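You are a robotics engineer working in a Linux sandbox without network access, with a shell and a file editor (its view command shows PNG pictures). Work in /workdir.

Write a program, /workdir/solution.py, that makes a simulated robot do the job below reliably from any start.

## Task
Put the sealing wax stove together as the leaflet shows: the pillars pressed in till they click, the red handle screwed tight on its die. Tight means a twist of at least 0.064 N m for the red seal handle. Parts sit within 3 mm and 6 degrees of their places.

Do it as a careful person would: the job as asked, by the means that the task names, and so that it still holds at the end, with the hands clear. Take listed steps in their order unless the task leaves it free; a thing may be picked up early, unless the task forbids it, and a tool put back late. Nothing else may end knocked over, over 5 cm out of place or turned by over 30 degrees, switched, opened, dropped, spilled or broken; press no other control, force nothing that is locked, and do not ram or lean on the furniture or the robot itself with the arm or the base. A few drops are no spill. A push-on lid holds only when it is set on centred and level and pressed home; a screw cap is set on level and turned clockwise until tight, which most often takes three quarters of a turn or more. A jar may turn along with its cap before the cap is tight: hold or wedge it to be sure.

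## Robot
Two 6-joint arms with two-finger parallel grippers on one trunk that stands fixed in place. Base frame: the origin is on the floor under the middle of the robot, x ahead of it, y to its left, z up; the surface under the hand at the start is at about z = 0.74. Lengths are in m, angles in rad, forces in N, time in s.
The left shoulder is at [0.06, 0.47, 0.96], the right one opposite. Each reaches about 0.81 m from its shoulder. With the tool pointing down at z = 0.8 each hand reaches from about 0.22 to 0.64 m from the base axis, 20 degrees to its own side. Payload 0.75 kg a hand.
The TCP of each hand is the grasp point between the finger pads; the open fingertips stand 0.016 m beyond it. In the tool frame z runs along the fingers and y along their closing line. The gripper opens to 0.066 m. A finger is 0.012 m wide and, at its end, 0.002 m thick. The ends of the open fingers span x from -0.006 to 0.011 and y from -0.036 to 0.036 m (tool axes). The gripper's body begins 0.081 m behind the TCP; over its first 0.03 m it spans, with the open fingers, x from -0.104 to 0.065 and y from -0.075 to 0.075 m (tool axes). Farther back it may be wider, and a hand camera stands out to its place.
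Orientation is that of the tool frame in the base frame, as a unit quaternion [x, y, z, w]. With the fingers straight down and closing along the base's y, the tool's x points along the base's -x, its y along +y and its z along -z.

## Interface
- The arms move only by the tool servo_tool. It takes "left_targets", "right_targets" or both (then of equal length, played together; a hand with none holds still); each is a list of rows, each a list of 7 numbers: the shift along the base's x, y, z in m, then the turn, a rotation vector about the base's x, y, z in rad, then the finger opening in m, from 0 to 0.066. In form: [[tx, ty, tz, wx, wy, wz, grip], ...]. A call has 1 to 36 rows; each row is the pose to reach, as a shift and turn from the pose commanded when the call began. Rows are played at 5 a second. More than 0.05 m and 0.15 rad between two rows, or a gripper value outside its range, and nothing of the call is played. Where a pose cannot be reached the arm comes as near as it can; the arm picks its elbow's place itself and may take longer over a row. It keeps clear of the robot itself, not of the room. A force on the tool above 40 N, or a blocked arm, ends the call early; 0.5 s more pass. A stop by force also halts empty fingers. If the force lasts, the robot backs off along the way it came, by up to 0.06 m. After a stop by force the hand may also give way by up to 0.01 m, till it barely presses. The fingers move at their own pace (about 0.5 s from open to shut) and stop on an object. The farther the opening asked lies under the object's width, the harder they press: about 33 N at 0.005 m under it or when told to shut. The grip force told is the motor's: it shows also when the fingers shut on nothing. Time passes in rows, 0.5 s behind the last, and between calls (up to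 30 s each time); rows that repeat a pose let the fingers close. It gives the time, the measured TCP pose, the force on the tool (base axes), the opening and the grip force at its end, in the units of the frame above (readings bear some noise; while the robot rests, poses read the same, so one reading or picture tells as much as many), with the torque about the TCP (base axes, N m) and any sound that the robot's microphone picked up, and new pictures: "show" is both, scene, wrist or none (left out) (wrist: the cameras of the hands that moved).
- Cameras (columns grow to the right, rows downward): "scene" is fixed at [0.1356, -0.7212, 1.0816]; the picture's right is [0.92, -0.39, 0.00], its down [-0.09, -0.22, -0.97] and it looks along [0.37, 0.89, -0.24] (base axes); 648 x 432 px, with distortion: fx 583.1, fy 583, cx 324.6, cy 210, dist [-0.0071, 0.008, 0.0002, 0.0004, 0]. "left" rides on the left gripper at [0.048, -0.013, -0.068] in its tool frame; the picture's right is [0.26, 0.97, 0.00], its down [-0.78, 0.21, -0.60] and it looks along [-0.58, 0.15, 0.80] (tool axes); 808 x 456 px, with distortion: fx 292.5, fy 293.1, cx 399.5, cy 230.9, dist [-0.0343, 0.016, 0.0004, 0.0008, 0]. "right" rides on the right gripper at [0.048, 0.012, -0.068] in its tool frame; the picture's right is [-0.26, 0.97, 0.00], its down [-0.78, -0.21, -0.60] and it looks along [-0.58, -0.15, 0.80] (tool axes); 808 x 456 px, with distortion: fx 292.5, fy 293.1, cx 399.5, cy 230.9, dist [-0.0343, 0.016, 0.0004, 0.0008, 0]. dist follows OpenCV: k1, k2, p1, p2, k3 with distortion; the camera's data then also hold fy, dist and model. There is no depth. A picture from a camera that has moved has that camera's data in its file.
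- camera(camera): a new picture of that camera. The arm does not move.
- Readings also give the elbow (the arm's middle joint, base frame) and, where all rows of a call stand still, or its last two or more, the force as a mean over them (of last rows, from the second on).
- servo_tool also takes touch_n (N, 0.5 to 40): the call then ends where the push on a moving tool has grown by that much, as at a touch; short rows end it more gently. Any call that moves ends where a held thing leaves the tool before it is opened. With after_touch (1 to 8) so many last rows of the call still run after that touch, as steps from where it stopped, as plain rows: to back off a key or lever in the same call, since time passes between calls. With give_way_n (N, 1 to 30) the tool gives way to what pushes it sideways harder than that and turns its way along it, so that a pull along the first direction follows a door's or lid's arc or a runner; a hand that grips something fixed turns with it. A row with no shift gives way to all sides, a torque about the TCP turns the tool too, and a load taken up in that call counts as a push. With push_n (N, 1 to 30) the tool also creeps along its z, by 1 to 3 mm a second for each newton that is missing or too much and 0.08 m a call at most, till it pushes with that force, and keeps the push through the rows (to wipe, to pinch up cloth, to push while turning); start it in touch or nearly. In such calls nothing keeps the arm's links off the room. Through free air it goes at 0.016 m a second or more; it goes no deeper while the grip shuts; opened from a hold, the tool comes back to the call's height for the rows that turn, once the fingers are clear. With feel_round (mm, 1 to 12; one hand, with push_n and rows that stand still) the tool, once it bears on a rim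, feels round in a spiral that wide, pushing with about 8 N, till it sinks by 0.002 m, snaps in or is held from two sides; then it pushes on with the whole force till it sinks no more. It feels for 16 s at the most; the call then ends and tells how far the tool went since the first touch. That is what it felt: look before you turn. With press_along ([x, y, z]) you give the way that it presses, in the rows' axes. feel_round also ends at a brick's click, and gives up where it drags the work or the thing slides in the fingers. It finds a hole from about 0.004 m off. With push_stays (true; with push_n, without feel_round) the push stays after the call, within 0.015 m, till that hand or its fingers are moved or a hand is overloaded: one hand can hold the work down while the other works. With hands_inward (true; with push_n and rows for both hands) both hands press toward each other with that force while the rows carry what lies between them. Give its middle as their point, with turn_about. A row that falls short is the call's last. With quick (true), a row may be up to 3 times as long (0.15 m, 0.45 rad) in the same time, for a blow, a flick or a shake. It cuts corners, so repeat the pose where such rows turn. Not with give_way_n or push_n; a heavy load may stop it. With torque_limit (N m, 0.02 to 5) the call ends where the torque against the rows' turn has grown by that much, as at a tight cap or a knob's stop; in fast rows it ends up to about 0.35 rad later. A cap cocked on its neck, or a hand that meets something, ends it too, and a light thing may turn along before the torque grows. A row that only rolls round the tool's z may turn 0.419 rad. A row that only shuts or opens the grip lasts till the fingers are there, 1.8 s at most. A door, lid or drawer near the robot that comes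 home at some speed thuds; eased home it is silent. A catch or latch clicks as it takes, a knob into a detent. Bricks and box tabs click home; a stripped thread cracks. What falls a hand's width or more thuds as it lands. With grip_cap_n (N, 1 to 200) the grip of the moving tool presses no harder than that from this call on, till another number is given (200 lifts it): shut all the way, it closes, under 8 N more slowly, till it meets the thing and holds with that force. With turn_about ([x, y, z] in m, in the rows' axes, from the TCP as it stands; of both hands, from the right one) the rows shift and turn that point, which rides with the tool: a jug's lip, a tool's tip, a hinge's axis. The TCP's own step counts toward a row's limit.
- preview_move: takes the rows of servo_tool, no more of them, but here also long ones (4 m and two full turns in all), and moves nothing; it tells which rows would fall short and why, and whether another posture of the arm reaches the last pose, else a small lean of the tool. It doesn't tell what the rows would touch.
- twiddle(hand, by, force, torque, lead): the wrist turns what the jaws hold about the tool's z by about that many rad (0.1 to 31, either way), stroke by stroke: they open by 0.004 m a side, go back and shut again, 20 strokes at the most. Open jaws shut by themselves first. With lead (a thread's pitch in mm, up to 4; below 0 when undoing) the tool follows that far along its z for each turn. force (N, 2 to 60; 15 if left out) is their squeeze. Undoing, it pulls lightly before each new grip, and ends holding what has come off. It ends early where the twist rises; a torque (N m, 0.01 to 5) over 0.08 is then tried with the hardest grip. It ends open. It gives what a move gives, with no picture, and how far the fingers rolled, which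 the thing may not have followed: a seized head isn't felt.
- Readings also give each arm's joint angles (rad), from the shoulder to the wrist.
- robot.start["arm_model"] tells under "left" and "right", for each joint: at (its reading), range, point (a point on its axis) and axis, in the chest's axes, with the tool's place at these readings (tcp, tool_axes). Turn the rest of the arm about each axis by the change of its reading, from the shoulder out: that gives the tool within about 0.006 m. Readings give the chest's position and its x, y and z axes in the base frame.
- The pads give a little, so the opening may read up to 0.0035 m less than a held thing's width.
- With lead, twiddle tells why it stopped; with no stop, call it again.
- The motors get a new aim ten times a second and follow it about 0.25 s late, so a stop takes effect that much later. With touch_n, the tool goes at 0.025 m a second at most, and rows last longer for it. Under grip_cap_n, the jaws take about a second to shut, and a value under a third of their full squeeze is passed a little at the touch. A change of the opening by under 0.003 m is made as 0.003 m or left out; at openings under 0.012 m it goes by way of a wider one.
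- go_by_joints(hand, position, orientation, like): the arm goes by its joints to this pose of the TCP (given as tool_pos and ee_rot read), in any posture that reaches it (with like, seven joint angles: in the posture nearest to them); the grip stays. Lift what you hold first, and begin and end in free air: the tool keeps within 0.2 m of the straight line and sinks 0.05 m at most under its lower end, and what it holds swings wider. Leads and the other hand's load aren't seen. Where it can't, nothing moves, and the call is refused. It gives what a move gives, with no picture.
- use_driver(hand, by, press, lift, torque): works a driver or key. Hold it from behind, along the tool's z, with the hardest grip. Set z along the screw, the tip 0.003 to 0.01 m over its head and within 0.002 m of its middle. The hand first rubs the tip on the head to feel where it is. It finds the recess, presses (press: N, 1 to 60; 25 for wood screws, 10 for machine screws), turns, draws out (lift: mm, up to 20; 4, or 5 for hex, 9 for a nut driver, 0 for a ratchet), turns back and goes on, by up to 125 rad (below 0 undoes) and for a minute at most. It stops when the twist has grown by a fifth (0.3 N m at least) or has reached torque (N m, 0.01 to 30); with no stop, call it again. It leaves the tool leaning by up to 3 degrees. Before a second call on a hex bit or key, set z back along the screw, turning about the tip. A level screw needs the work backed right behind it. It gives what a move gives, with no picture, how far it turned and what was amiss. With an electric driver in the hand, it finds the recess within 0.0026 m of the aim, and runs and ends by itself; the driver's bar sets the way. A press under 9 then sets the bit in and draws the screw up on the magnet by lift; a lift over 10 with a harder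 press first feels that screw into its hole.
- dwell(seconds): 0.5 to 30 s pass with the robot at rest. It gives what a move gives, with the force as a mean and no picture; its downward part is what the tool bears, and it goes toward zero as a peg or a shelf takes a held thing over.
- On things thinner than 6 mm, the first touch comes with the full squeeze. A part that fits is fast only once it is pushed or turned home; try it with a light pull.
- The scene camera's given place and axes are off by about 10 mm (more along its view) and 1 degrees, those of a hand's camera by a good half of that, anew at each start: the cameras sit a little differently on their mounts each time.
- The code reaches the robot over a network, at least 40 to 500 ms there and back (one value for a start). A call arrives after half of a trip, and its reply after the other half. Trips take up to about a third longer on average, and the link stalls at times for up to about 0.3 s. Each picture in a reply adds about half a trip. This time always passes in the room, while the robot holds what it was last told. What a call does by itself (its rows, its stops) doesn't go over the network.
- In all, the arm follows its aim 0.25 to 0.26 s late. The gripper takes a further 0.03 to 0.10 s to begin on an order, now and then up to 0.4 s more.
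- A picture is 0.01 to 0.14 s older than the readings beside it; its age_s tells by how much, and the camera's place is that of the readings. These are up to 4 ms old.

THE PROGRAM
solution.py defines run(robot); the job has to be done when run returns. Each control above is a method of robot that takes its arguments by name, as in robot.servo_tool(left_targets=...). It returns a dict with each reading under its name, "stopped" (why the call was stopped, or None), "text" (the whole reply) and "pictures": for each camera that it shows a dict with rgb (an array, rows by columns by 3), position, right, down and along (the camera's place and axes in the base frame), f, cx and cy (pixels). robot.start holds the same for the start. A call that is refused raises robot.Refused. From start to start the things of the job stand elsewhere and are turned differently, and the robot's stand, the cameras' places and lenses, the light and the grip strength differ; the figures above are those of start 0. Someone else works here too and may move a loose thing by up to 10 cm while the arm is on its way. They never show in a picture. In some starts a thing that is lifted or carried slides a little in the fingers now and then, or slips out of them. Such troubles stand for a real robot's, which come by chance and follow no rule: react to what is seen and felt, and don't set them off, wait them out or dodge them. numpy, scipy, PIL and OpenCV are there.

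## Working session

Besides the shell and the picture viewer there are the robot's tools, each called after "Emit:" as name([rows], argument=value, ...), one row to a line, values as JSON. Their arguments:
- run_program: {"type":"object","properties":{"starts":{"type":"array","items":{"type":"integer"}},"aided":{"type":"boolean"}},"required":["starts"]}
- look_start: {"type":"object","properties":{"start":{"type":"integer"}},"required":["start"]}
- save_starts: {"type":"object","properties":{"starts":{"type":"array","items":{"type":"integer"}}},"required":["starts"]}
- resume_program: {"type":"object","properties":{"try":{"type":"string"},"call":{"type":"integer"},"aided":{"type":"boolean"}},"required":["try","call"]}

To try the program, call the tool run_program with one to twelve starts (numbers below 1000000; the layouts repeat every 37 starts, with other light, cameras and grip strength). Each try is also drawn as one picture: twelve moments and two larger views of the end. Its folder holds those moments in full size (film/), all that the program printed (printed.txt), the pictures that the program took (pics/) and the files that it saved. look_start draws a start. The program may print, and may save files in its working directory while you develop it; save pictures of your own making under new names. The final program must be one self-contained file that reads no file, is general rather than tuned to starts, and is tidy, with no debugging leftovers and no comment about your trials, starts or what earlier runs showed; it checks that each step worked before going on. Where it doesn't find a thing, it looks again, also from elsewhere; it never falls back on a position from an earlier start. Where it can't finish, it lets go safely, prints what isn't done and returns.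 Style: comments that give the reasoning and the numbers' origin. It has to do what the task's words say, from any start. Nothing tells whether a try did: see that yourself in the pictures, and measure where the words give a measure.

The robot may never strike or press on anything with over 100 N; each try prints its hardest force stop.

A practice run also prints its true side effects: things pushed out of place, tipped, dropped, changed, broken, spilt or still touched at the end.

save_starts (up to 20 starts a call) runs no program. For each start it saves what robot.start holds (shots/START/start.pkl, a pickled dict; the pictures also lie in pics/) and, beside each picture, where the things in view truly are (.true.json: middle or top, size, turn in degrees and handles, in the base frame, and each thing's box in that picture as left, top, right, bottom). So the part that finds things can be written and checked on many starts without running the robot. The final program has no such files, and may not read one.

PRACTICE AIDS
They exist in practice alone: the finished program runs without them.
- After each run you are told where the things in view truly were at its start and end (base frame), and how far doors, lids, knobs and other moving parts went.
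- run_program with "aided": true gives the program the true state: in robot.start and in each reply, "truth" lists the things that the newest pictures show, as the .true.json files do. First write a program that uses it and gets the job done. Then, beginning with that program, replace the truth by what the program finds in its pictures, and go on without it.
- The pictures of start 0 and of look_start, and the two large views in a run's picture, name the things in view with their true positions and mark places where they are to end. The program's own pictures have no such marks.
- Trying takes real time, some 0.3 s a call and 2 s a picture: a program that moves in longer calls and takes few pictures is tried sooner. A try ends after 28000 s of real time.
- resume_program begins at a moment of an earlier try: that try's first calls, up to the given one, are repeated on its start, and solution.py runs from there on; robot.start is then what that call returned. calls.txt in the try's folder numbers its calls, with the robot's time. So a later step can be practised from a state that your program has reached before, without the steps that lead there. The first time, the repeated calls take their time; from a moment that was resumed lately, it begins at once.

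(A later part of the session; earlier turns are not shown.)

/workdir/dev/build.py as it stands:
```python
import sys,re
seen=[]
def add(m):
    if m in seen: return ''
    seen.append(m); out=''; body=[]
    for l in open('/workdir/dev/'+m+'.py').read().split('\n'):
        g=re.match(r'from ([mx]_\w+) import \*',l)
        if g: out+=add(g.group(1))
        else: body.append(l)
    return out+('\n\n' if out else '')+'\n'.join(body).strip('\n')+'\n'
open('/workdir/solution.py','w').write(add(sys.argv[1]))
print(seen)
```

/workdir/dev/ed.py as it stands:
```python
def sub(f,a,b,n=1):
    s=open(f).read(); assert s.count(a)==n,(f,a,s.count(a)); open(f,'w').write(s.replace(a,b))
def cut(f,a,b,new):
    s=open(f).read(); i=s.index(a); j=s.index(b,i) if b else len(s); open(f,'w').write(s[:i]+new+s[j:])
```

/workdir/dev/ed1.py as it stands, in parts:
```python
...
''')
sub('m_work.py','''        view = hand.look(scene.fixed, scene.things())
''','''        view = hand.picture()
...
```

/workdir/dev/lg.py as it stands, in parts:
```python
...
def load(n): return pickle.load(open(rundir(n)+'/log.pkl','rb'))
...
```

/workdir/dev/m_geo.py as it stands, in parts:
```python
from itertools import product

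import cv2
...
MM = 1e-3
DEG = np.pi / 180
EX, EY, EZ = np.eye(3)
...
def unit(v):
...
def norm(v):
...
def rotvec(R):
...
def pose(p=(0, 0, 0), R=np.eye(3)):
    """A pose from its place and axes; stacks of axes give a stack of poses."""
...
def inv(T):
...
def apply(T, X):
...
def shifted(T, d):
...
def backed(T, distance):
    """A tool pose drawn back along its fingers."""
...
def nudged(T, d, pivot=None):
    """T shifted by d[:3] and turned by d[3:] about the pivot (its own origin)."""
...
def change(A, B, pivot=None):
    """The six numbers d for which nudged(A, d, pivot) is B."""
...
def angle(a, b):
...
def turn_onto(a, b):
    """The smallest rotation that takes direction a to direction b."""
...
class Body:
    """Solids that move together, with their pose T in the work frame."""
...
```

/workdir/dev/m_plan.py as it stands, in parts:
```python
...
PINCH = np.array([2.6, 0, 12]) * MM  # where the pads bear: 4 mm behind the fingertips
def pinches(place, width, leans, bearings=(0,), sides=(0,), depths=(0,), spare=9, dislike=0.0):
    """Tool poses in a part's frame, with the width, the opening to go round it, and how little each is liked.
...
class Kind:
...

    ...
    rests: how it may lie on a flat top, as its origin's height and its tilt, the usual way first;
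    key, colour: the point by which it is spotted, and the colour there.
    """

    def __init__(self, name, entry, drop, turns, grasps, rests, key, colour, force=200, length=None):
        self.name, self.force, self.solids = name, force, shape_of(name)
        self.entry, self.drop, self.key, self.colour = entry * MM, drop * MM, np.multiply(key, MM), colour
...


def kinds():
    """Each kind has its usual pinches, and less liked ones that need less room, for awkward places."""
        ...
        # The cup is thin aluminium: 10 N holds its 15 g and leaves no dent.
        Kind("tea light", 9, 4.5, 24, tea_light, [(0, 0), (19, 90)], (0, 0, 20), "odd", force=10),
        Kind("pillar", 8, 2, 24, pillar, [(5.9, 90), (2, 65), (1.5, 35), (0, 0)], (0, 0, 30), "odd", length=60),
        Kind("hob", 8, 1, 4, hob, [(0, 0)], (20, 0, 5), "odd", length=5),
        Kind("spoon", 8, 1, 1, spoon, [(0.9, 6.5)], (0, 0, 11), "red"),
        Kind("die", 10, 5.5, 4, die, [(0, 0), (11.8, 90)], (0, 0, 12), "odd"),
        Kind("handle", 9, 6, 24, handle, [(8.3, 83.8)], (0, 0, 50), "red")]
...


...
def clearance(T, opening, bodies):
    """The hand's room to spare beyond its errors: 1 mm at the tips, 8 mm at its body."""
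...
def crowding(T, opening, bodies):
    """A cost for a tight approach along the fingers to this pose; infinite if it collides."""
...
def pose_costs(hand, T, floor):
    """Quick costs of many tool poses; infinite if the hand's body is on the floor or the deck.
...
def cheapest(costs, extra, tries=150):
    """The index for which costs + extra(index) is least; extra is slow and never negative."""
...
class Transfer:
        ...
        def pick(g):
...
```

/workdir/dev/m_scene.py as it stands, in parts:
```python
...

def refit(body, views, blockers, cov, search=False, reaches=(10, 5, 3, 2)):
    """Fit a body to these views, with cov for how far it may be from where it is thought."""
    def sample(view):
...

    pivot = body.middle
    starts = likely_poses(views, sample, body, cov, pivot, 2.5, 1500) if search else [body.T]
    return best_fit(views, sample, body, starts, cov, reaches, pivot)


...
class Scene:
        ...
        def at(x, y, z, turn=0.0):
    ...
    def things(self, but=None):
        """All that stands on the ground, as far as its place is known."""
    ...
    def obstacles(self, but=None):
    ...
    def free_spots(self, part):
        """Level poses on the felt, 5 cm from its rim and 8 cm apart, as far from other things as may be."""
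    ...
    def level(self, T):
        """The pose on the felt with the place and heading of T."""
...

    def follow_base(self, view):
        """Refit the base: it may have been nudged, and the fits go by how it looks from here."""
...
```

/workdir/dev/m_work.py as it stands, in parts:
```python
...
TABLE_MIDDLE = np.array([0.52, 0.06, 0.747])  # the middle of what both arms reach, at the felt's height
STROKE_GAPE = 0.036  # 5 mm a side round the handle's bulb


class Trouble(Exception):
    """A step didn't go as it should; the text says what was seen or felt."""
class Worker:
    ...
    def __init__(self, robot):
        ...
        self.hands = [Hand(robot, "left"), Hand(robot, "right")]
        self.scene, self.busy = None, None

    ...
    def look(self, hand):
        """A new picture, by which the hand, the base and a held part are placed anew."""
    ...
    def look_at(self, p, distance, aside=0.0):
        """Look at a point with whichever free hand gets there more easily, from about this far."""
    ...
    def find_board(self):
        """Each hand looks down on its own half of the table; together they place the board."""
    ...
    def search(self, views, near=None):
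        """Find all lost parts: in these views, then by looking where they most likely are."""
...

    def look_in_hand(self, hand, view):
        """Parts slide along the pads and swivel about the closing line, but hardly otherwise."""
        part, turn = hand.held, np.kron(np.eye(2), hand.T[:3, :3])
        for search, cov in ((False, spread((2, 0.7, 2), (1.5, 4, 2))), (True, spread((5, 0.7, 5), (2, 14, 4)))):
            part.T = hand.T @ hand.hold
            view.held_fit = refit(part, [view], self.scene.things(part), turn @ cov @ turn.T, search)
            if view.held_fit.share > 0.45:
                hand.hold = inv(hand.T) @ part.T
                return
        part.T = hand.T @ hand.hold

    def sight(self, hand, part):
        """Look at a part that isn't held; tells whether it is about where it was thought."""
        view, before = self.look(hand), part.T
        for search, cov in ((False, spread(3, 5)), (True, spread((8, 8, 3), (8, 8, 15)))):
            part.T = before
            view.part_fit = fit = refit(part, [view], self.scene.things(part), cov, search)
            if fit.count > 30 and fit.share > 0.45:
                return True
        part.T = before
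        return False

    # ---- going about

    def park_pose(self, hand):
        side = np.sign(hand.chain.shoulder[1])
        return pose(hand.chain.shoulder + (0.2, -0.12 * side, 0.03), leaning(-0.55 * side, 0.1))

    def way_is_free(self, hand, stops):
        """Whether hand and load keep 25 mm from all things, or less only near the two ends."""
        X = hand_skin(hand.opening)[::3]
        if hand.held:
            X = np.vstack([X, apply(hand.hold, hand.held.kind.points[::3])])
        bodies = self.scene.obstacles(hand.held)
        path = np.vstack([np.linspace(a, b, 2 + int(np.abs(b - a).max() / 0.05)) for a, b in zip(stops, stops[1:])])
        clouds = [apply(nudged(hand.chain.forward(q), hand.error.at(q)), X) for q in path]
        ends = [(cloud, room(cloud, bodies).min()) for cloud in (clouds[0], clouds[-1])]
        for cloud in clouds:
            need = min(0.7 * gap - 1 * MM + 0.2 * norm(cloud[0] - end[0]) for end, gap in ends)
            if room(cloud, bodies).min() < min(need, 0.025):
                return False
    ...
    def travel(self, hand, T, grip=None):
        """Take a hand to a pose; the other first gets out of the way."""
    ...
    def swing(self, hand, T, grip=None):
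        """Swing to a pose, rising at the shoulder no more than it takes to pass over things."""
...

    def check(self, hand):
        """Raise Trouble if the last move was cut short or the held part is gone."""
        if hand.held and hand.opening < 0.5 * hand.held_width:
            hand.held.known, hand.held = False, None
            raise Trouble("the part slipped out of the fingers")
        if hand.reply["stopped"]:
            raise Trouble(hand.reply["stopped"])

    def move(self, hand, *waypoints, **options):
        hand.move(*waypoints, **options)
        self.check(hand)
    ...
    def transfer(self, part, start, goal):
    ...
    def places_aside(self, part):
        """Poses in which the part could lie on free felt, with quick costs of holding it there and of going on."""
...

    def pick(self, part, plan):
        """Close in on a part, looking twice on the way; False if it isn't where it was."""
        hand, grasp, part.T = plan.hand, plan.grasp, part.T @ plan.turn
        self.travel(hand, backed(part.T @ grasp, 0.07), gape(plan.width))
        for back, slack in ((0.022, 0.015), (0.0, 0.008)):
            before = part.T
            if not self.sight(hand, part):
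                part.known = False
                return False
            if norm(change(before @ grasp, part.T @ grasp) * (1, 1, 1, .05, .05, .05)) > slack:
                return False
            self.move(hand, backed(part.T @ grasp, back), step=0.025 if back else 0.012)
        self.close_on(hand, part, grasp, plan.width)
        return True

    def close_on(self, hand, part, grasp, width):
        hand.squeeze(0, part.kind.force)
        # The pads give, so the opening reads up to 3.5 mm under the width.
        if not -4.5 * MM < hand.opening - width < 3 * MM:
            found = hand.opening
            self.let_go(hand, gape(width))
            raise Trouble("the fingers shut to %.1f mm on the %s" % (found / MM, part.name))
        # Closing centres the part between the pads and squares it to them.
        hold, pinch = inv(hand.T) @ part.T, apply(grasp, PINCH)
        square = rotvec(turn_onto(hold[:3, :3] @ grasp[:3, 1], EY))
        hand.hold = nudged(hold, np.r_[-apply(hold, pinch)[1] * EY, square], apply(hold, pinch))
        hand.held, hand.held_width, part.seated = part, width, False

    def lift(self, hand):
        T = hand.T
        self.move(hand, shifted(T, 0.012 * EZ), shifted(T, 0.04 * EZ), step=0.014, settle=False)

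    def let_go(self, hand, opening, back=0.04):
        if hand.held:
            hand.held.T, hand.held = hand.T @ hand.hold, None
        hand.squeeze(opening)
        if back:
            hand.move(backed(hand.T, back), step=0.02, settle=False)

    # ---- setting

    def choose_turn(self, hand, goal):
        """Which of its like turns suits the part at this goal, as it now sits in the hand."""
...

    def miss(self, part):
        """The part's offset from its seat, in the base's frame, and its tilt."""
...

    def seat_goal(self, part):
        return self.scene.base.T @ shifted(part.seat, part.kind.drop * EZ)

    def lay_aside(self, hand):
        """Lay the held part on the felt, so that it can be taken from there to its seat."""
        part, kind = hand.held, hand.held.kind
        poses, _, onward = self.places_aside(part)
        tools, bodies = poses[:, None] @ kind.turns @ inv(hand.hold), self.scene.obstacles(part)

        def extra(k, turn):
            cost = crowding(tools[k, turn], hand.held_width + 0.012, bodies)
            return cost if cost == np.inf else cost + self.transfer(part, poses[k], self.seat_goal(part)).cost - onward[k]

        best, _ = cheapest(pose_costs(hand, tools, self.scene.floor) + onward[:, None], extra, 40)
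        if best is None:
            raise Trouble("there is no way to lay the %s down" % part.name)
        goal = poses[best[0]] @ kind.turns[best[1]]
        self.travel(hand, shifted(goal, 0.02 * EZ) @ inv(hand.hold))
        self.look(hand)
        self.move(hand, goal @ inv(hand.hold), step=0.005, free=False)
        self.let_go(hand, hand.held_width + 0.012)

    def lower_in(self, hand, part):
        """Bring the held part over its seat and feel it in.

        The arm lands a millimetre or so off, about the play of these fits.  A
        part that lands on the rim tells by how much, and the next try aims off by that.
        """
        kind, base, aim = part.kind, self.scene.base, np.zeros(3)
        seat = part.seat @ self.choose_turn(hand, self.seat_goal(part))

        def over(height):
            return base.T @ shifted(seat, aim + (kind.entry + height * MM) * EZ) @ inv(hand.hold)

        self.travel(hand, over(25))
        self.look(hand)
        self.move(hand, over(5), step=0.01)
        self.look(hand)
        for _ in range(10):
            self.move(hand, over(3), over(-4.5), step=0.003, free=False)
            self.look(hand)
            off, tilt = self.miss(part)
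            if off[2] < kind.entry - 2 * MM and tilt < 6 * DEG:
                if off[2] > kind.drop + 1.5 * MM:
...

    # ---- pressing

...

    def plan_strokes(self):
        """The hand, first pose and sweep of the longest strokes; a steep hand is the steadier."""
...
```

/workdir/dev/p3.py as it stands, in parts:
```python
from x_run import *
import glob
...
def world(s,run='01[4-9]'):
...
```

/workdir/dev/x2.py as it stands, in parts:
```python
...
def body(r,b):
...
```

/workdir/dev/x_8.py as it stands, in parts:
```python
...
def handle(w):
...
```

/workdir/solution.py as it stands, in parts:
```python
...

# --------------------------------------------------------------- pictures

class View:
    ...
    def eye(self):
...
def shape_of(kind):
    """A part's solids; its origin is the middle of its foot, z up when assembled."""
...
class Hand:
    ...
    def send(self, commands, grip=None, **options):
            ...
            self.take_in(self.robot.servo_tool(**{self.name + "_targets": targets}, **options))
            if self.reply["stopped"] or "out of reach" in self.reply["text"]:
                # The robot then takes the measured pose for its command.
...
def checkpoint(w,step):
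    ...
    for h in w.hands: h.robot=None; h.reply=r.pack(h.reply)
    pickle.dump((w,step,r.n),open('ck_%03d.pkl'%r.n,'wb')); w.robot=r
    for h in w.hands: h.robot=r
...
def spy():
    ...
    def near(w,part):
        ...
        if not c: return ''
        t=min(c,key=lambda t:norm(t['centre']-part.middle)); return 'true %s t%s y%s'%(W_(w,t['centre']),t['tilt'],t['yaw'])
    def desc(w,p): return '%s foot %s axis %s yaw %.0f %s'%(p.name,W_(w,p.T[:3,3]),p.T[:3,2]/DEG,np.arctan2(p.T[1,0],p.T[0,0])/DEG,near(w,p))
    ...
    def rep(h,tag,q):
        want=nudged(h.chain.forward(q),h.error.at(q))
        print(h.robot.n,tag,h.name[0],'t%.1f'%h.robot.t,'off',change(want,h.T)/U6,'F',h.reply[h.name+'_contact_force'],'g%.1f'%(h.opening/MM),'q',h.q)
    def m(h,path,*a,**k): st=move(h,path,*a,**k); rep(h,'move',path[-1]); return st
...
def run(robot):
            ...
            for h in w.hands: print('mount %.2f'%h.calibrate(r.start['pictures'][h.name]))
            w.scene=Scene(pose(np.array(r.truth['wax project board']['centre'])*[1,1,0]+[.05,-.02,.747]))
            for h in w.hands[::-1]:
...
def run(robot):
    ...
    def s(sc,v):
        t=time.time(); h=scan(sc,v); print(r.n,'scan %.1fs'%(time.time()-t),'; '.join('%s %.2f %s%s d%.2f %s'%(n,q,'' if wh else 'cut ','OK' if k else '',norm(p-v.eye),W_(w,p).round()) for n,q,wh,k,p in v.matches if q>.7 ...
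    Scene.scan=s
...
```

```bash
cd /workdir/dev; cp m_work.py old_work.txt; python - <<'E'
from ed import *
# ---- scene
sub('m_scene.py','search=False, reaches=(10, 5, 3, 2)):','tries=0, reaches=(10, 5, 3, 2), pivot=None):')
sub('m_scene.py','''    pivot = body.middle
    starts = likely_poses(views, sample, body, cov, pivot, 2.5, 1500) if search else [body.T]
''','''    pivot = body.middle if pivot is None else pivot
    starts = [body.T] + (likely_poses(views, sample, body, cov, pivot, 2.5, tries) if tries else [])
''')
sub('m_scene.py','''with cov for how far it may be from where it is thought."""''','''with cov for how far off it may be; `tries` random starts widen the search."""''')
cut('m_scene.py','    def follow_base(',None,'''    def follow_base(self, view, far=False):
        """Refit the base, which may have been nudged or, if `far`, moved; tells whether it showed."""
        base, before = self.base, self.base.T
        stages = [(0, 3, 1), (1500, 10, 4)] + [(20000, 50, 15)] * far
        for tries, shift, turn in stages:
            base.T = self.level(before)
            fit = refit(base, [view], self.things(base), spread((shift, shift, 1.5), (0.4, 0.4, turn)), tries)
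            view.base_fit = fit
            if fit.count >= 60 and fit.share > 0.55:
                for part in self.parts:
                    if part.seated:
                        part.T = base.T @ inv(before) @ part.T
                return True
            if fit.count < 60 and not far:
                break
        base.T = before
        return False

    def miss(self, part):
        """The part's offset from its seat, in the base's frame, and how far it is tilted or turned from it."""
        T = inv(self.base.T) @ part.T
        seat = self.seat_like(part)
        round_part = len(part.kind.turns) > 8
        return (apply(T, part.kind.core) - apply(seat, part.kind.core),
                angle(T[:3, 2], seat[:3, 2]) if round_part else norm(rotvec(T @ inv(seat))))

    def seat_like(self, part):
        """The part's seat in the base's frame, in the one of its like turns that is nearest to how it now lies."""
        seats = part.seat @ part.kind.turns
        return seats[(seats[:, :3, :3] * (inv(self.base.T) @ part.T)[:3, :3]).sum((1, 2)).argmax()]
''')
sub('m_scene.py','''        return (apply(T, part.kind.core) - apply(seat, part.kind.core),
                angle(T[:3, 2], seat[:3, 2]) if round_part else norm(rotvec(T @ inv(seat))))
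''','''        foot = inv(seat) @ part.seat[:, 3]
        turn = angle(T[:3, 2], seat[:3, 2]) if round_part else norm(rotvec(T @ inv(seat)))
        return (T @ foot - part.seat[:, 3])[:3], turn
''')
# ---- worker
cut('m_work.py','    def look_in_hand(','    # ---- going about','''    def look_in_hand(self, hand, view):
        """Parts slide along the pads and swivel about the closing line, but hardly otherwise."""
        part, turn, pinch = hand.held, np.kron(np.eye(2), hand.T[:3, :3]), apply(hand.T, PINCH)
        fits = []
        for tries, slide, swivel in ((0, 2, 4), (1500, 5, 12), (5000, 8, 30)):
            part.T = hand.T @ hand.hold
            cov = turn @ spread((slide, 0.7, slide), (1.5, swivel, 2 + slide / 2)) @ turn.T
            fit = refit(part, [view], self.scene.things(part), cov, tries, pivot=pinch)
            fits.append((fit.share - 0.05 * len(fits), part.T, fit))
            if fit.share > 0.65:
                break
        share, T, view.held_fit = max(fits, key=lambda f: f[0])
        if share > 0.4:
            hand.hold = inv(hand.T) @ T
        part.T = hand.T @ hand.hold

    def sight(self, hand, part):
        """Look at a part that isn't held.  If it isn't about where it was thought, it counts as lost."""
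        self.view, before, fits = self.look(hand), part.T, []
        for tries, cov in ((0, spread(3, 5)), (1500, spread((8, 8, 3), (10, 10, 15)))):
            part.T = before
            fit = refit(part, [self.view], self.scene.things(part), cov, tries)
            fits.append((fit.share * (fit.count > 30) - 0.05 * len(fits), part.T, fit))
            if fits[-1][0] > 0.65:
                break
        share, T, self.view.part_fit = max(fits, key=lambda f: f[0])
        part.known = share > 0.4
        part.T = T if part.known else before
        return part.known

    def find_base(self, hand):
        """The base isn't where it was: look for it from higher and higher up."""
        for _ in range(3):
            T = shifted(hand.T, 0.06 * EZ)
            self.move(hand, shifted(T, -0.03 * unit(T[:3, 3] - hand.chain.shoulder)))
            if self.scene.follow_base(self.look(hand), far=True):
                return
        raise Trouble("the base is not to be found")

''')
sub('m_work.py','self.scene, self.busy = None, None','self.scene, self.busy, self.view = None, None, None')
cut('m_work.py','    def check(self','    def move(self','''    def check(self, hand):
        """Raise Trouble if the held part is gone or the last move was cut short."""
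        part = hand.held
        if part and hand.opening < 0.5 * hand.held_width:
            part.T, part.known, hand.held = hand.T @ hand.hold, False, None
            raise Trouble("the %s slipped out of the fingers" % part.name)
        if hand.reply["stopped"]:
            raise Trouble("the %s arm was stopped: %s" % (hand.name, hand.reply["stopped"]))

''')
cut('m_work.py','    def pick(self','    def lift(self','''    def pick(self, part, plan):
        """Close in on a part, looking at each stage; False if it isn't where it was."""
        hand, grasp, part.T = plan.hand, plan.grasp, part.T @ plan.turn
        self.travel(hand, backed(part.T @ grasp, 0.07), plan.gape)
        for stage, slack in enumerate((0.015, 0.008, 0.008, 0.008)):
            before = part.T
            if not self.sight(hand, part):
                part.not_at.append(part.middle)
            if not part.known or norm(change(before @ grasp, part.T @ grasp) * (1, 1, 1, .04, .04, .04)) > slack:
                if stage:
                    self.move(hand, backed(hand.T, 0.04), step=0.02)
                return False
            T = backed(part.T @ grasp, 0.022 * (stage == 0))
            # The pads are 10 mm wide, and closing evens out an error along their own line.
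            if stage > 1 and norm((inv(T) @ hand.T)[:3, 3] * (1, 0.5, 1)) < 1.5 * MM:
                break
            self.move(hand, T, step=0.012 if stage else 0.025, free=stage < 2)
        self.close_on(hand, part, plan)
        return True

    def close_on(self, hand, part, plan):
        hand.squeeze(0, part.kind.force)
        part.handled, part.seated = True, False
        # The pads give, so the opening reads up to 3.5 mm under the width.
        if not -4.5 * MM < hand.opening - plan.width < 3 * MM:
            found = hand.opening
            self.let_go(hand, plan.gape)
            raise Trouble("the fingers shut to %.1f mm on the %s" % (found / MM, part.name))
        # Closing centres the part between the pads and squares it to them.
        hold, pinch = inv(hand.T) @ part.T, apply(plan.grasp, PINCH)
        square = rotvec(turn_onto(hold[:3, :3] @ plan.grasp[:3, 1], EY))
        hand.hold = nudged(hold, np.r_[-apply(hold, pinch)[1] * EY, square], apply(hold, pinch))
        hand.held, hand.held_width, part.not_at = part, plan.width, []

    def fetch(self, part):
        """Get the part into a hand in a way that lets it be seated, laying it down anew where needed."""
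        for _ in range(8):
            if not part.known:
                self.search([self.view], part.middle)
            plan, direct = self.plan(part)
            if self.pick(part, plan):
                self.lift(plan.hand)
                self.look(plan.hand)
                if direct:
                    return plan.hand
                self.lay_aside(plan.hand)
        raise Trouble("the %s can't be got hold of" % part.name)

''')
cut('m_work.py','    def miss(self','    def seat_goal','')
cut('m_work.py','    def lay_aside(','    # ---- pressing','''    def lay_aside(self, hand):
        """Lay the held part on the felt, if possible so that it can be taken from there to its seat."""
        part, kind, floor = hand.held, hand.held.kind, self.scene.floor
        poses, _, onward = self.places_aside(part)
        tools, bodies = poses[:, None] @ kind.turns @ inv(hand.hold), self.scene.obstacles(part)

        def extra(k, turn):
            cost = crowding(tools[k, turn], hand.held_width + 0.012, bodies)
            return cost if cost == np.inf else cost + self.transfer(part, poses[k], self.seat_goal(part)).cost - onward[k]

        best, _ = cheapest(pose_costs(hand, tools, floor) + onward[:, None], extra, 40)
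        self.set_down(hand, self.low_over_felt(hand) if best is None else tools[best])
        self.sight(hand, part)

    def low_over_felt(self, hand):
        """A tool pose with the held part, however it sits in the fingers, just above a free spot."""
        X = np.vstack([apply(hand.hold, hand.held.kind.points), hand_skin(hand.opening)])
        tools = np.array([pose(spot[:3, 3] - (X @ R[2]).min() * EZ + 1 * MM * EZ, R)
                          for spot in self.scene.free_spots(hand.held)
                          for R in leaning(hand.heading(spot[:3, 3]), np.arange(0, 50, 10) * DEG)])
        return tools[pose_costs(hand, tools, self.scene.floor).argmin()]

    def set_down(self, hand, T):
        goal = T @ hand.hold
        self.travel(hand, shifted(T, 0.02 * EZ))
        self.look(hand)
        self.move(hand, goal @ inv(hand.hold), step=0.005, free=False)
        self.let_go(hand, hand.held_width + 0.012)

    def lower_in(self, hand, part):
        """Bring the held part over its seat and feel it in.

        The arm lands a millimetre or so off, about the play of these fits.  A
        part that lands on the rim tells by how much, and the next try aims off by that.
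        """
        kind, scene, aim = part.kind, self.scene, np.zeros(3)

        def over(height):
            return scene.base.T @ shifted(seat, aim + (kind.entry + height * MM) * EZ) @ inv(hand.hold)

        for _ in range(3):
            seat = part.seat @ self.choose_turn(hand, self.seat_goal(part))
            self.travel(hand, over(25))
            if not self.look(hand).shows_base:
                self.find_base(hand)
            elif norm(change(hand.T, over(25)) * (1, 1, 1, .05, .05, .05)) < 0.012:
                break
        self.move(hand, over(5), step=0.01)
        self.look(hand)
        for _ in range(8):
            if clearance(over(-4.5), hand.opening, scene.obstacles(part)) < -1 * MM:
                raise Trouble("the %s has slid too far in the fingers" % part.name)
            self.move(hand, over(3), over(-4.5), step=0.003, free=False)
            self.look(hand)
            off, turn = scene.miss(part)
            if off[2] < kind.entry - 2 * MM and norm(off[:2]) < 2.5 * MM and turn < 6 * DEG:
                if off[2] > kind.drop + 1.5 * MM:
                    self.move(hand, over((kind.drop - kind.entry) / MM), step=0.003, free=False)
                return
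            aim = np.clip(aim - 0.7 * off * (1, 1, 0), -4 * MM, 4 * MM)
        raise Trouble("the %s didn't go into its place" % part.name)

''')
cut('m_work.py','    # ---- pressing',None,'')
sub('m_work.py','''STROKE_GAPE = 0.036  # 5 mm a side round the handle's bulb
''','')
s=open('m_work.py').read().rstrip()+'\n'; open('m_work.py','w').write(s)
E
cat > m_job.py <<'E'
from m_work import *
# ------------------------------------------------------------------ the job

STROKE_GAPE = 0.036  # 5 mm a side round the handle's bulb
# The pads slip on the bulb at about 0.0125 N m for each newton of grip.  16 N thus gives
# 0.2 N m, three times the twist asked for, and no more: the grip is the slip clutch.
STROKE_GRIP = 16
TIGHT_RISE = 0.09  # N m more than in a free stroke; like strokes differ by a third of that


class Assembler(Worker):
    """The leaflet's steps, each checked before the next."""

    # ---- parts that only have to be set in their places

    def sits(self, hand, part, high=3.5):
        """Look whether the part is in its place.

        Its recess leaves it a millimetre of play; on the rim it would stand 8 mm
        higher, or askew.  Pictures tell its place to 1 mm and its tilt to 3 degrees.
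        """
        part.T = self.scene.base.T @ self.scene.seat_like(part)
        if not self.sight(hand, part):
            return False
        off, turn = self.scene.miss(part)
        return norm(off[:2]) < 2.5 * MM and off[2] < high * MM and turn < part.kind.askew

    def settled(self, hand, part, high=3.5):
        """Whether the part is in its place; before giving up on it, it is looked at from another side."""
        if not self.sits(hand, part, high):
            view = self.look_at(apply(self.scene.base.T @ part.seat, part.kind.key), 0.14, 0.4)
            if view is None or not self.sits(self.busy, part, high):
                return False
        return True

    def place(self, part):
        hand = self.fetch(part)
        self.lower_in(hand, part)
        self.let_go(hand, hand.held_width + 0.010)
        part.seated = self.settled(hand, part)
        if not part.seated:
            raise Trouble("the %s doesn't sit in its place" % part.name)

    # ---- pillars

    def fit_pillar(self, pillar):
        """Stand a pillar in its hole, unless it stands there already, and press it home."""
        if self.in_seat(pillar, 3):
            hand, R = self.pressing_hand(pillar)
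        else:
            hand = self.fetch(pillar)
            hand.heard = ""
            self.lower_in(hand, pillar)
            self.let_go(hand, 0.022, 0)
            R = hand.T[:3, :3]
        self.press_home(hand, pillar, R)
        pillar.T, pillar.seated = self.scene.base.T @ pillar.seat, True

    def in_seat(self, part, high):
        off, turn = self.scene.miss(part)
        return part.known and norm(off[:2]) < 2.5 * MM and off[2] < high * MM and turn < 10 * DEG

    def pressing_hand(self, pillar):
        """Bring the better placed hand above a standing pillar; gives it and the tool's axes."""
        top = shifted(pillar.T, 0.02 * EZ)
        plan = self.transfer(pillar, top, top)
        if plan.cost == np.inf:
            raise Trouble("no hand gets at the pillar")
        T = top @ plan.turn @ plan.grasp
        self.travel(plan.hand, backed(T, 0.04), 0.022)
        plan.hand.heard = ""
        return plan.hand, T[:3, :3]

    def press_home(self, hand, pillar, R):
        """Hold a standing pillar upright by its spigot and press on its shoulder till it clicks."""
        height, corner = 3.5, np.array([6.8 if R[2, 0] < 0 else -1.5, 0, 16]) * MM

        def shoulder(above=0.0):
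            return apply(self.scene.base.T @ pillar.seat, (52 + above) * MM * EZ)

        self.move(hand, backed(pose(shoulder(height) - R @ corner, R), 0.006), step=0.015)
        for _ in range(4):
            if not self.sits(hand, pillar) and not self.in_seat(pillar, 4):
                break
            self.move(hand, pose(shoulder(height) - R @ corner, R), step=0.004)
            hand.squeeze(0)
            if 3 * MM < hand.opening < 7 * MM:
                T = hand.centred(shoulder())
                self.bear_down(hand, shifted(T, (shoulder() - apply(T, corner)) * EZ))
            else:
                # Shut on the body is too low, shut on nothing too high.
                height += 1.5 if hand.opening > 7 * MM else -1.5
            hand.squeeze(0.018)
            if "snap" in hand.heard:
                break
            self.move(hand, backed(hand.T, 0.005), step=0.004)
        self.move(hand, backed(hand.T, 0.025), step=0.02, settle=False)
        if "snap" not in hand.heard:
            self.settled(hand, pillar)
            raise Trouble("a pillar didn't click")

    def bear_down(self, hand, T):
        """Press ever harder at this pose till something clicks, then ease off.

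        The soft joints press the harder the farther the command lies beyond the
        touch.  They also give sideways, which tilts the pillar; the aim makes up for it.
        """
        q, way, aim = hand.joints_for(T, hand.q), np.eye(6)[1], np.zeros(3)
        for force in (4, 8, 12, 15, 18, 21, 24, 26, 28, 30, 30, 30):
            if hand.send([shifted(hand.commanded(q, way, -force * EZ), aim)]):
                return
            if "snap" in hand.heard:
                break
            aim -= (hand.T - T)[:3, 3] * (1, 1, 0)
        hand.send([shifted(hand.commanded(q, way * k, -force * k * EZ), aim * k) for k in (0.6, 0.3, 0)])

    # ---- the handle

    def round_handle(self, T, turn):
        """A tool pose carried clockwise round the upright handle's axis."""
        axis = self.scene.base.T @ self.scene.handle.seat
        return nudged(T, np.r_[0, 0, 0, -turn * EZ], axis[:3, 3])

    def arc(self, T, first, last):
        return [self.round_handle(T, a) for a in np.linspace(first, last, 2 + int(abs(last - first) / 0.11))[1:]]

    def sweeps(self, hand, T):
        """Poses all round the handle, from T on, and how far the hand can turn from each."""
        scene, step = self.scene, 5 * DEG
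        poses = np.array([self.round_handle(T, k * step) for k in range(72)])
        q, bodies = hand.chain.inverse(poses @ inv(hand.T) @ hand.read), scene.obstacles(scene.handle)
        # With the elbow bent by less than 0.6 rad the hand strays from its circle by several mm.
        fine = (hand.strain(poses) < 1.6) & (q[:, 2] - hand.chain.crank > 0.6) & (np.abs(q - np.roll(q, 1, 0)).max(1) < 0.3)
        fine[fine] = [clearance(P, STROKE_GAPE, bodies) > 0 for P in poses[fine]]
        return poses, np.array([np.argmin(np.r_[np.roll(fine, -k), False]) - 1 for k in range(72)]) * step

    def plan_strokes(self):
        """The hand, first pose (in the base's frame) and sweep of the longest strokes; a steep hand is the steadier."""
        base, plans = self.scene.base.T, []
        for hand, lean in product(self.hands, range(10, 65, 5)):
            poses, sweeps = self.sweeps(hand, base @ self.scene.handle.seat @ pinches((0, 0, 56), 0, [lean])[0][0])
            sweeps = np.minimum(sweeps, 150 * DEG)
            plans.append((sweeps.max() - 1.5 * lean * DEG, hand, inv(base) @ poses[sweeps.argmax()], sweeps.max()))
        _, hand, T, sweep = max(plans, key=lambda plan: plan[0])
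        if sweep < 20 * DEG:
            raise Trouble("no hand has room to turn the handle")
        return hand, T, sweep

    def stroke(self, hand, sweep):
        """Carry the hand clockwise round the handle; gives the twist that it then feels."""
        T = hand.centred((self.scene.base.T @ self.scene.handle.seat)[:3, 3])
        # One newton downward keeps the die on the floor of its pocket.
        self.move(hand, *self.arc(T, 0, sweep), settle=False, push=-EZ)
        return hand.reply[hand.name + "_torque"][2]

    def screw_tight(self, handle):
        """Turn the handle stroke by stroke till it is down on the die and the pads slip on it twice running."""
        hand, first, sweep = self.plan_strokes()
        scene, free, slips = self.scene, [], 0
        self.travel(hand, backed(scene.base.T @ first, 0.04), STROKE_GAPE)
        # The thread is three turns long; twice that allows for strokes that the handle doesn't follow.
        for _ in range(3 + int(6 * 2 * np.pi / sweep)):
            if not self.sits(hand, handle, 8):
                self.move(hand, backed(hand.T, 0.04))
                if not self.settled(hand, handle, 8):
                    raise Trouble("the handle doesn't stand on the die")
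                self.travel(hand, backed(scene.base.T @ first, 0.04), STROKE_GAPE)
            elif slips >= 2 and scene.miss(handle)[0][2] < 2.2 * MM:
                self.move(hand, backed(hand.T, 0.05))
                return
            T = scene.base.T @ first
            self.move(hand, T, step=0.015)
            # The first stroke is made with open fingers, to feel the arm's own friction.
            if free:
                hand.squeeze(0, STROKE_GRIP)
            twist = self.stroke(hand, sweep)
            slips = slips + 1 if free and twist > np.median(free) + TIGHT_RISE else 0
            free += [twist] * (slips == 0)
            hand.squeeze(STROKE_GAPE)
            self.move(hand, *self.arc(T, sweep, 0))
        raise Trouble("the handle didn't come tight")

    def fit_handle(self, handle):
        if not self.in_seat(handle, 8):
            hand = self.fetch(handle)
            self.lower_in(hand, handle)
            # A first turn, where there is room for it, catches the thread before the fingers open.
            sweep = min(self.sweeps(hand, hand.T)[1][0], 90 * DEG)
            if sweep > 0:
                self.stroke(hand, sweep)
            self.let_go(hand, STROKE_GAPE, 0.03)
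        self.screw_tight(handle)
        handle.seated = True

    # ---- the whole

    def recover(self):
        """After a mishap: draw the hand back, lay down what it holds, and see whether a lost part fell into its place."""
        hand = self.busy
        if hand.held:
            self.lift(hand)
            self.look(hand)
            self.lay_aside(hand)
        else:
            self.let_go(hand, max(hand.grip, min(hand.opening + 0.012, OPEN)), 0.03)
        self.view = self.look(hand)

    def inspect(self):
        """The hand has worked close to the spoon and the hob: look whether they still sit as they should."""
        scene = self.scene
        self.look_at(apply(scene.base.T, (0, 0.01, 0.06)), 0.17)
        for part in (scene.hob, scene.spoon):
            part.seated = self.settled(self.busy, part)

    def assemble(self):
        """Do the first step that isn't done, over and over; a step gets six tries."""
        scene, failures = self.scene, Counter()
        steps = {"pillar": self.fit_pillar, "handle": self.fit_handle}
        while not all(part.seated for part in scene.parts):
            part = next(part for part in scene.parts if not part.seated)
            if failures[part] == 6:
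                return
            failures[part] += 1
            try:
                steps.get(part.name, self.place)(part)
                if all(part.seated for part in scene.parts):
                    self.inspect()
            except (Trouble, self.robot.Refused) as trouble:
                print("Trying again:", trouble)
                with suppress(Trouble, self.robot.Refused):
                    self.recover()

    def finish(self):
        """Put down whatever is still held and take both hands clear."""
        for hand in sorted(self.hands, key=lambda hand: hand is not self.busy):
            with suppress(Trouble, self.robot.Refused):
                if hand.held:
                    self.set_down(hand, self.low_over_felt(hand))
            with suppress(Trouble, self.robot.Refused):
                if hand.held:
                    self.let_go(hand, OPEN)
                self.swing(hand, self.park_pose(hand))


def run(robot):
    worker = Assembler(robot)
    try:
        worker.search(worker.find_board())
        worker.assemble()
    except (Trouble, robot.Refused) as trouble:
        print("Giving up:", trouble)
    if worker.scene is None:
        print("Not done: nothing is assembled.")
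        return
    worker.finish()
    missing = [part.name for part in worker.scene.parts if not part.seated]
    print("Not done: " + ", ".join(missing) + "." if missing else "The stove is assembled.")
E
python - <<'E'
import sys; sys.path.insert(0,'/workdir/dev')
import os; os.chdir('/workdir/dev')
from ed import *
sub('m_geo.py','from itertools import product\n','from collections import Counter\nfrom contextlib import suppress\nfrom itertools import product\n')
sub('m_plan.py','force=200, length=None):','force=200, length=None, askew=8):')
sub('m_plan.py','self.name, self.force, self.solids = name, force, shape_of(name)','self.name, self.force, self.solids, self.askew = name, force, shape_of(name), askew * DEG')
sub('m_plan.py','(0, 0, 11), "red"),','(0, 0, 11), "red", askew=4.5),')
sub('m_plan.py','''    key, colour: the point by which it is spotted, and the colour there.
''','''    key, colour: the point by which it is spotted, and the colour there;
    askew: from how many degrees off its seat it is set anew.
''')
sub('m_plan.py','(0, 0, 12), "odd"),','(0, 0, 12), "odd", askew=10),')
sub('m_plan.py','(0, 0, 20), "odd", force=10),','(0, 0, 20), "odd", force=10, askew=10),')
E
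cat > x_job.py <<'E'
from m_job import *
import pickle, time, sys, types, os, traceback, builtins
U6=np.repeat([MM,DEG],3)
np.set_printoptions(precision=1,suppress=True,linewidth=190)
RESUME=None
class Log:
    def __init__(s, robot):
        s.r=robot; s.rec=[]; s.Refused=robot.Refused; s.start=robot.start; s.base=0; s.f=open('log.txt','w',buffering=1)
        s.rec.append(('start',{},s.pack(robot.start),{})); s.truth={}; s.things=[]; s.t=0; s.note(robot.start)
    def say(s,*a): builtins.print(s.n,*a,file=s.f)
    def note(s,o):
        s.last=o; s.t=o.get('time',s.t)
        if o.get('truth'):
            s.things=o['truth']
            for t in o['truth']: s.truth[t['name']]=t
    def pack(s,o):
        o=dict(o)
        if 'pictures' in o: o['pictures']={c:{k:v for k,v in p.items() if k!='rgb'} for c,p in o['pictures'].items()}
        for c in ('left','right','scene'): o.pop(c,None)
        return o
    def tag(s,**k): s.rec[-1][3].update(k)
    @property
    def n(s): return len(s.rec)-1+s.base
    def __getattr__(s,n):
        if n.startswith('__'): raise AttributeError(n)
        f=getattr(s.r,n)
        def g(**k):
            try: o=f(**k)
            except s.Refused as e: s.say('   !! refused',n,str(e)[:200]); raise
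            s.rec.append((n,k,s.pack(o),{})); s.note(o)
            if o.get('heard') or o.get('stopped') or 'out of reach' in o.get('text',''): s.say('   !!',o.get('heard'),o.get('stopped'),'OUT OF REACH'*('out of reach' in o.get('text','')))
            return o
        return g
    def save(s): pickle.dump((s.base,s.rec),open('log.pkl','wb'))
def register():
    m=types.ModuleType('sol'); m.__dict__.update(globals()); sys.modules['sol']=m; mod=Body.__module__
    for v in list(globals().values()):
        if isinstance(v,type) and v.__module__==mod: v.__module__='sol'
def checkpoint(w):
    r=w.robot; v=w.view; w.robot=w.view=None
    for h in w.hands: h.robot=None; h.reply=r.pack(h.reply)
    pickle.dump((w,r.n),open('ck_%03d.pkl'%r.n,'wb')); w.robot=r; w.view=v
    for h in w.hands: h.robot=r
def W_(w,p): return apply(inv(w.scene.work),p)/MM
def spy(r):
    say=r.say; S={}
    def wrap_(cls,name):
        def deco(f):
            old=getattr(cls,name); setattr(cls,name,lambda *a,**k:f(old,*a,**k))
        return deco
    def fs(f): return '%d/%.2f'%(f.count,f.share)
    def TW(p): return (np.array(p)-np.array(r.truth['wax project board']['centre'])*[1,1,0]-[.05,-.02,.747])/MM
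    def near(w,part):
        c=[t for t in r.things if part.name.split()[0] in t['name']]
        if not c: return ''
        t=min(c,key=lambda t:norm(TW(t['centre'])-W_(w,part.middle))); return 'true %s t%s y%s'%(TW(t['centre']).round(),t['tilt'],t['yaw'])
    def parts(w): return [(p.name,p.T,p.known) for p in w.scene.parts]
    @wrap_(Worker,'look')
    def _(old,w,h):
        T=h.T; hold=h.hold; v=old(w,h); S['w']=w
        r.tag(cam=v.T,tool=h.T,hand=h.name,mount=h.mount,opening=h.opening,base=w.scene.base.T,work=w.scene.work,parts=parts(w))
        say('look',fs(v.fit),'inn',change(T,h.T)/U6,'base',fs(v.base_fit),(change(w.scene.work,w.scene.base.T)/U6)[[0,1,2,5]])
        if h.held: m=w.scene.miss(h.held); say('   held',fs(v.held_fit),'slid',change(hold,h.hold,PINCH)/U6,'miss',m[0]/MM,'%.1f'%(m[1]/DEG),near(w,h.held))
        return v
    @wrap_(Worker,'sight')
    def _(old,w,h,p):
        T=p.T; ok=old(w,h,p); r.tag(parts=parts(w)); m=w.scene.miss(p)
        say('   sight',p.name,ok,fs(w.view.part_fit),'moved',change(T,p.T,p.middle)/U6,'at',W_(w,apply(p.T,(p.kind.points.min(0)+p.kind.points.max(0))/2)).round(),'t%.0f'%(angle(p.T[:3,2],EZ)/DEG),*(('miss',m[0]/MM,'%.1f'%(m[1]/DEG)) if norm(m[0])<.02 else ()),near(w,p)); return ok
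    def rep(h,tag,q):
        want=nudged(h.chain.forward(q),h.error.at(q))
        say(tag,h.name[0],'t%.0f'%r.t,'off',change(want,h.T)/U6,'F',h.reply[h.name+'_contact_force'],'g%.1f'%(h.opening/MM),'q',h.q)
    @wrap_(Hand,'follow')
    def _(old,h,path,*a,**k): st=old(h,path,*a,**k); rep(h,'move',path[-1]); return st
    @wrap_(Hand,'squeeze')
    def _(old,h,*a,**k): q=h.q; old(h,*a,**k); rep(h,'grip',q)
    @wrap_(Scene,'scan')
    def _(old,sc,v):
        t=time.time(); h=old(sc,v); say('scan %.1fs'%(time.time()-t),'; '.join('%s %.2f %s%s d%.2f %s'%(n,q,'' if wh else 'cut ','OK' if k else '',norm(p-v.eye),(apply(inv(sc.work),p)/MM).round()) for n,q,wh,k,p in v.matches if q>.8)); return h
    @wrap_(Worker,'plan')
    def _(old,w,p):
        pl,d=old(w,p); P=p.T@pl.turn@pl.grasp; say('PLAN',p.name,pl.hand.name,'%.1f'%pl.cost,'direct' if d else 'aside','lean %.0f side %.0f spare %.0f'%(angle(pl.grasp[:3,2],-EZ)/DEG,np.arcsin(P[2,1])/DEG,(pl.gape-pl.width)/MM/2)); return pl,d
    @wrap_(Assembler,'plan_strokes')
    def _(old,w): h,T,a=old(w); say('STROKES',h.name,'%.0f lean %.0f'%(a/DEG,angle(T[:3,2],-EZ)/DEG)); return h,T,a
    @wrap_(Assembler,'stroke')
    def _(old,w,h,a): t=old(w,h,a); say('TWIST %.2f'%t,near(w,w.scene.handle)); return t
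    @wrap_(Worker,'way_is_free')
    def _(old,w,h,stops):
        ok=old(w,h,stops); S['n']=0 if ok else S.get('n',0)+1
        if S['n']>=16: say('   !! NO FREE WAY'); S['n']=0
        return ok
    for name in ('place','fit_pillar','fit_handle'):
        @wrap_(Assembler,name)
        def _(old,w,p):
            checkpoint(w); say('--- STEP',p.name,'t',r.t)
            try: old(w,p)
            except Trouble as e: say('TROUBLE',e); raise
    for name in ('recover','inspect','finish'):
        @wrap_(Assembler,name)
        def _(old,w,name=name):
            say('---',name)
            try: old(w)
            except Trouble as e: say('TROUBLE in',name,e); raise
final_run=run
def run(robot):
    register(); r=Log(robot); spy(r); t0=time.time()
    try:
        if RESUME:
            w,r.base=pickle.load(open(RESUME,'rb')); w.robot=r; K=kinds()
            for h in w.hands: h.robot=r
            for p in w.scene.parts: p.kind=K[p.name]
            w.assemble(); w.finish(); print([p.name for p in w.scene.parts if not p.seated])
        else: final_run(r)
    except Exception: traceback.print_exc(file=sys.stdout)
    finally: r.save(); r.say('END real %.0f'%(time.time()-t0))
E
python build.py x_job; python -c "
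import sys; sys.path.insert(0,'/workdir'); import solution"; python -m pyflakes ../solution.py 2>&1 | head
```

```text
['x_job', 'm_job', 'm_work', 'm_scene', 'm_plan', 'm_find', 'm_arm', 'm_kin', 'm_fit', 'm_model', 'm_view', 'm_geo']
python3.13: No module named pyflakes
```

```bash
cd /workdir/dev; sed -i 's/^from x_run import \*/from x_job import */' p3.py; cat > p4.py <<'E'
from p3 import *
for s in sys.argv[1:]:
    w=world(s); w.__class__=Assembler; sc=w.scene
    for p in sc.parts:
        p.T=sc.base.T@shifted(p.seat,[.001,0,.002])@p.kind.turns[-1]; m=sc.miss(p); assert norm(m[0]-[.001,0,.002])<1e-6 and m[1]<1e-4,(p.name,m)
        p.T=sc.base.T@p.seat
    h,T,a=w.plan_strokes(); print(s,'O',sc.work[:2,3]/MM,h.name,'%.0f lean %.0f'%(a/DEG,angle(T[:3,2],-EZ)/DEG))
E
python p4.py 0 4 15 33
```

```text
0 O [507.2  78.8] left 120 lean 35
4 O [550.   31.8] right 110 lean 35
15 O [511.4  29.6] right 130 lean 25
33 O [605.7  79. ] left 60 lean 45
```

```bash
cd /workdir; ls; ls dev; wc -l dev/m_*.py dev/x_job.py solution.py; ls runs | tail -20
```

```text
dev
lay.py
pics
runs
shots
solution.py
start0
v
T4.pkl
T4b.pkl
b1.py
build.py
ed.py
ed1.py
f1.py
f2.py
g1.py
g2.py
g3.py
g4.py
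k1.py
kin0.py
lg.py
m_arm.py
m_find.py
m_fit.py
m_geo.py
m_job.py
m_kin.py
m_model.py
m_plan.py
m_scene.py
m_view.py
m_work.py
o1.py
o2.py
o3.py
o4.py
o5.py
o6.py
old_work.txt
ov.py
p1.py
p2.py
p3.py
p4.py
pr.py
r_a.pkl
r_b.pkl
s0.py
s1.py
s2.py
s3.py
s4.py
s5.py
s6.py
s7.py
s8.py
survey.pkl
t1.py
t2.py
x1.py
x2.py
x_10.py
x_3.py
x_4.py
x_5.py
x_6.py
x_7.py
x_8.py
x_9.py
x_base.py
x_common.py
x_job.py
x_run.py
   216 dev/m_arm.py
    79 dev/m_find.py
   192 dev/m_fit.py
   310 dev/m_geo.py
   257 dev/m_job.py
   159 dev/m_kin.py
   127 dev/m_model.py
   165 dev/m_plan.py
   231 dev/m_scene.py
    80 dev/m_view.py
   365 dev/m_work.py
   114 dev/x_job.py
  2306 solution.py
  4601 total
013_start2
013_start3
013_start4
013_start5
013_start6
013_start7
013_start8
013_start9
014_start0
014_start12
014_start15
014_start17
014_start19
014_start22
014_start24
014_start26
014_start30
014_start33
014_start35
014_start4
```

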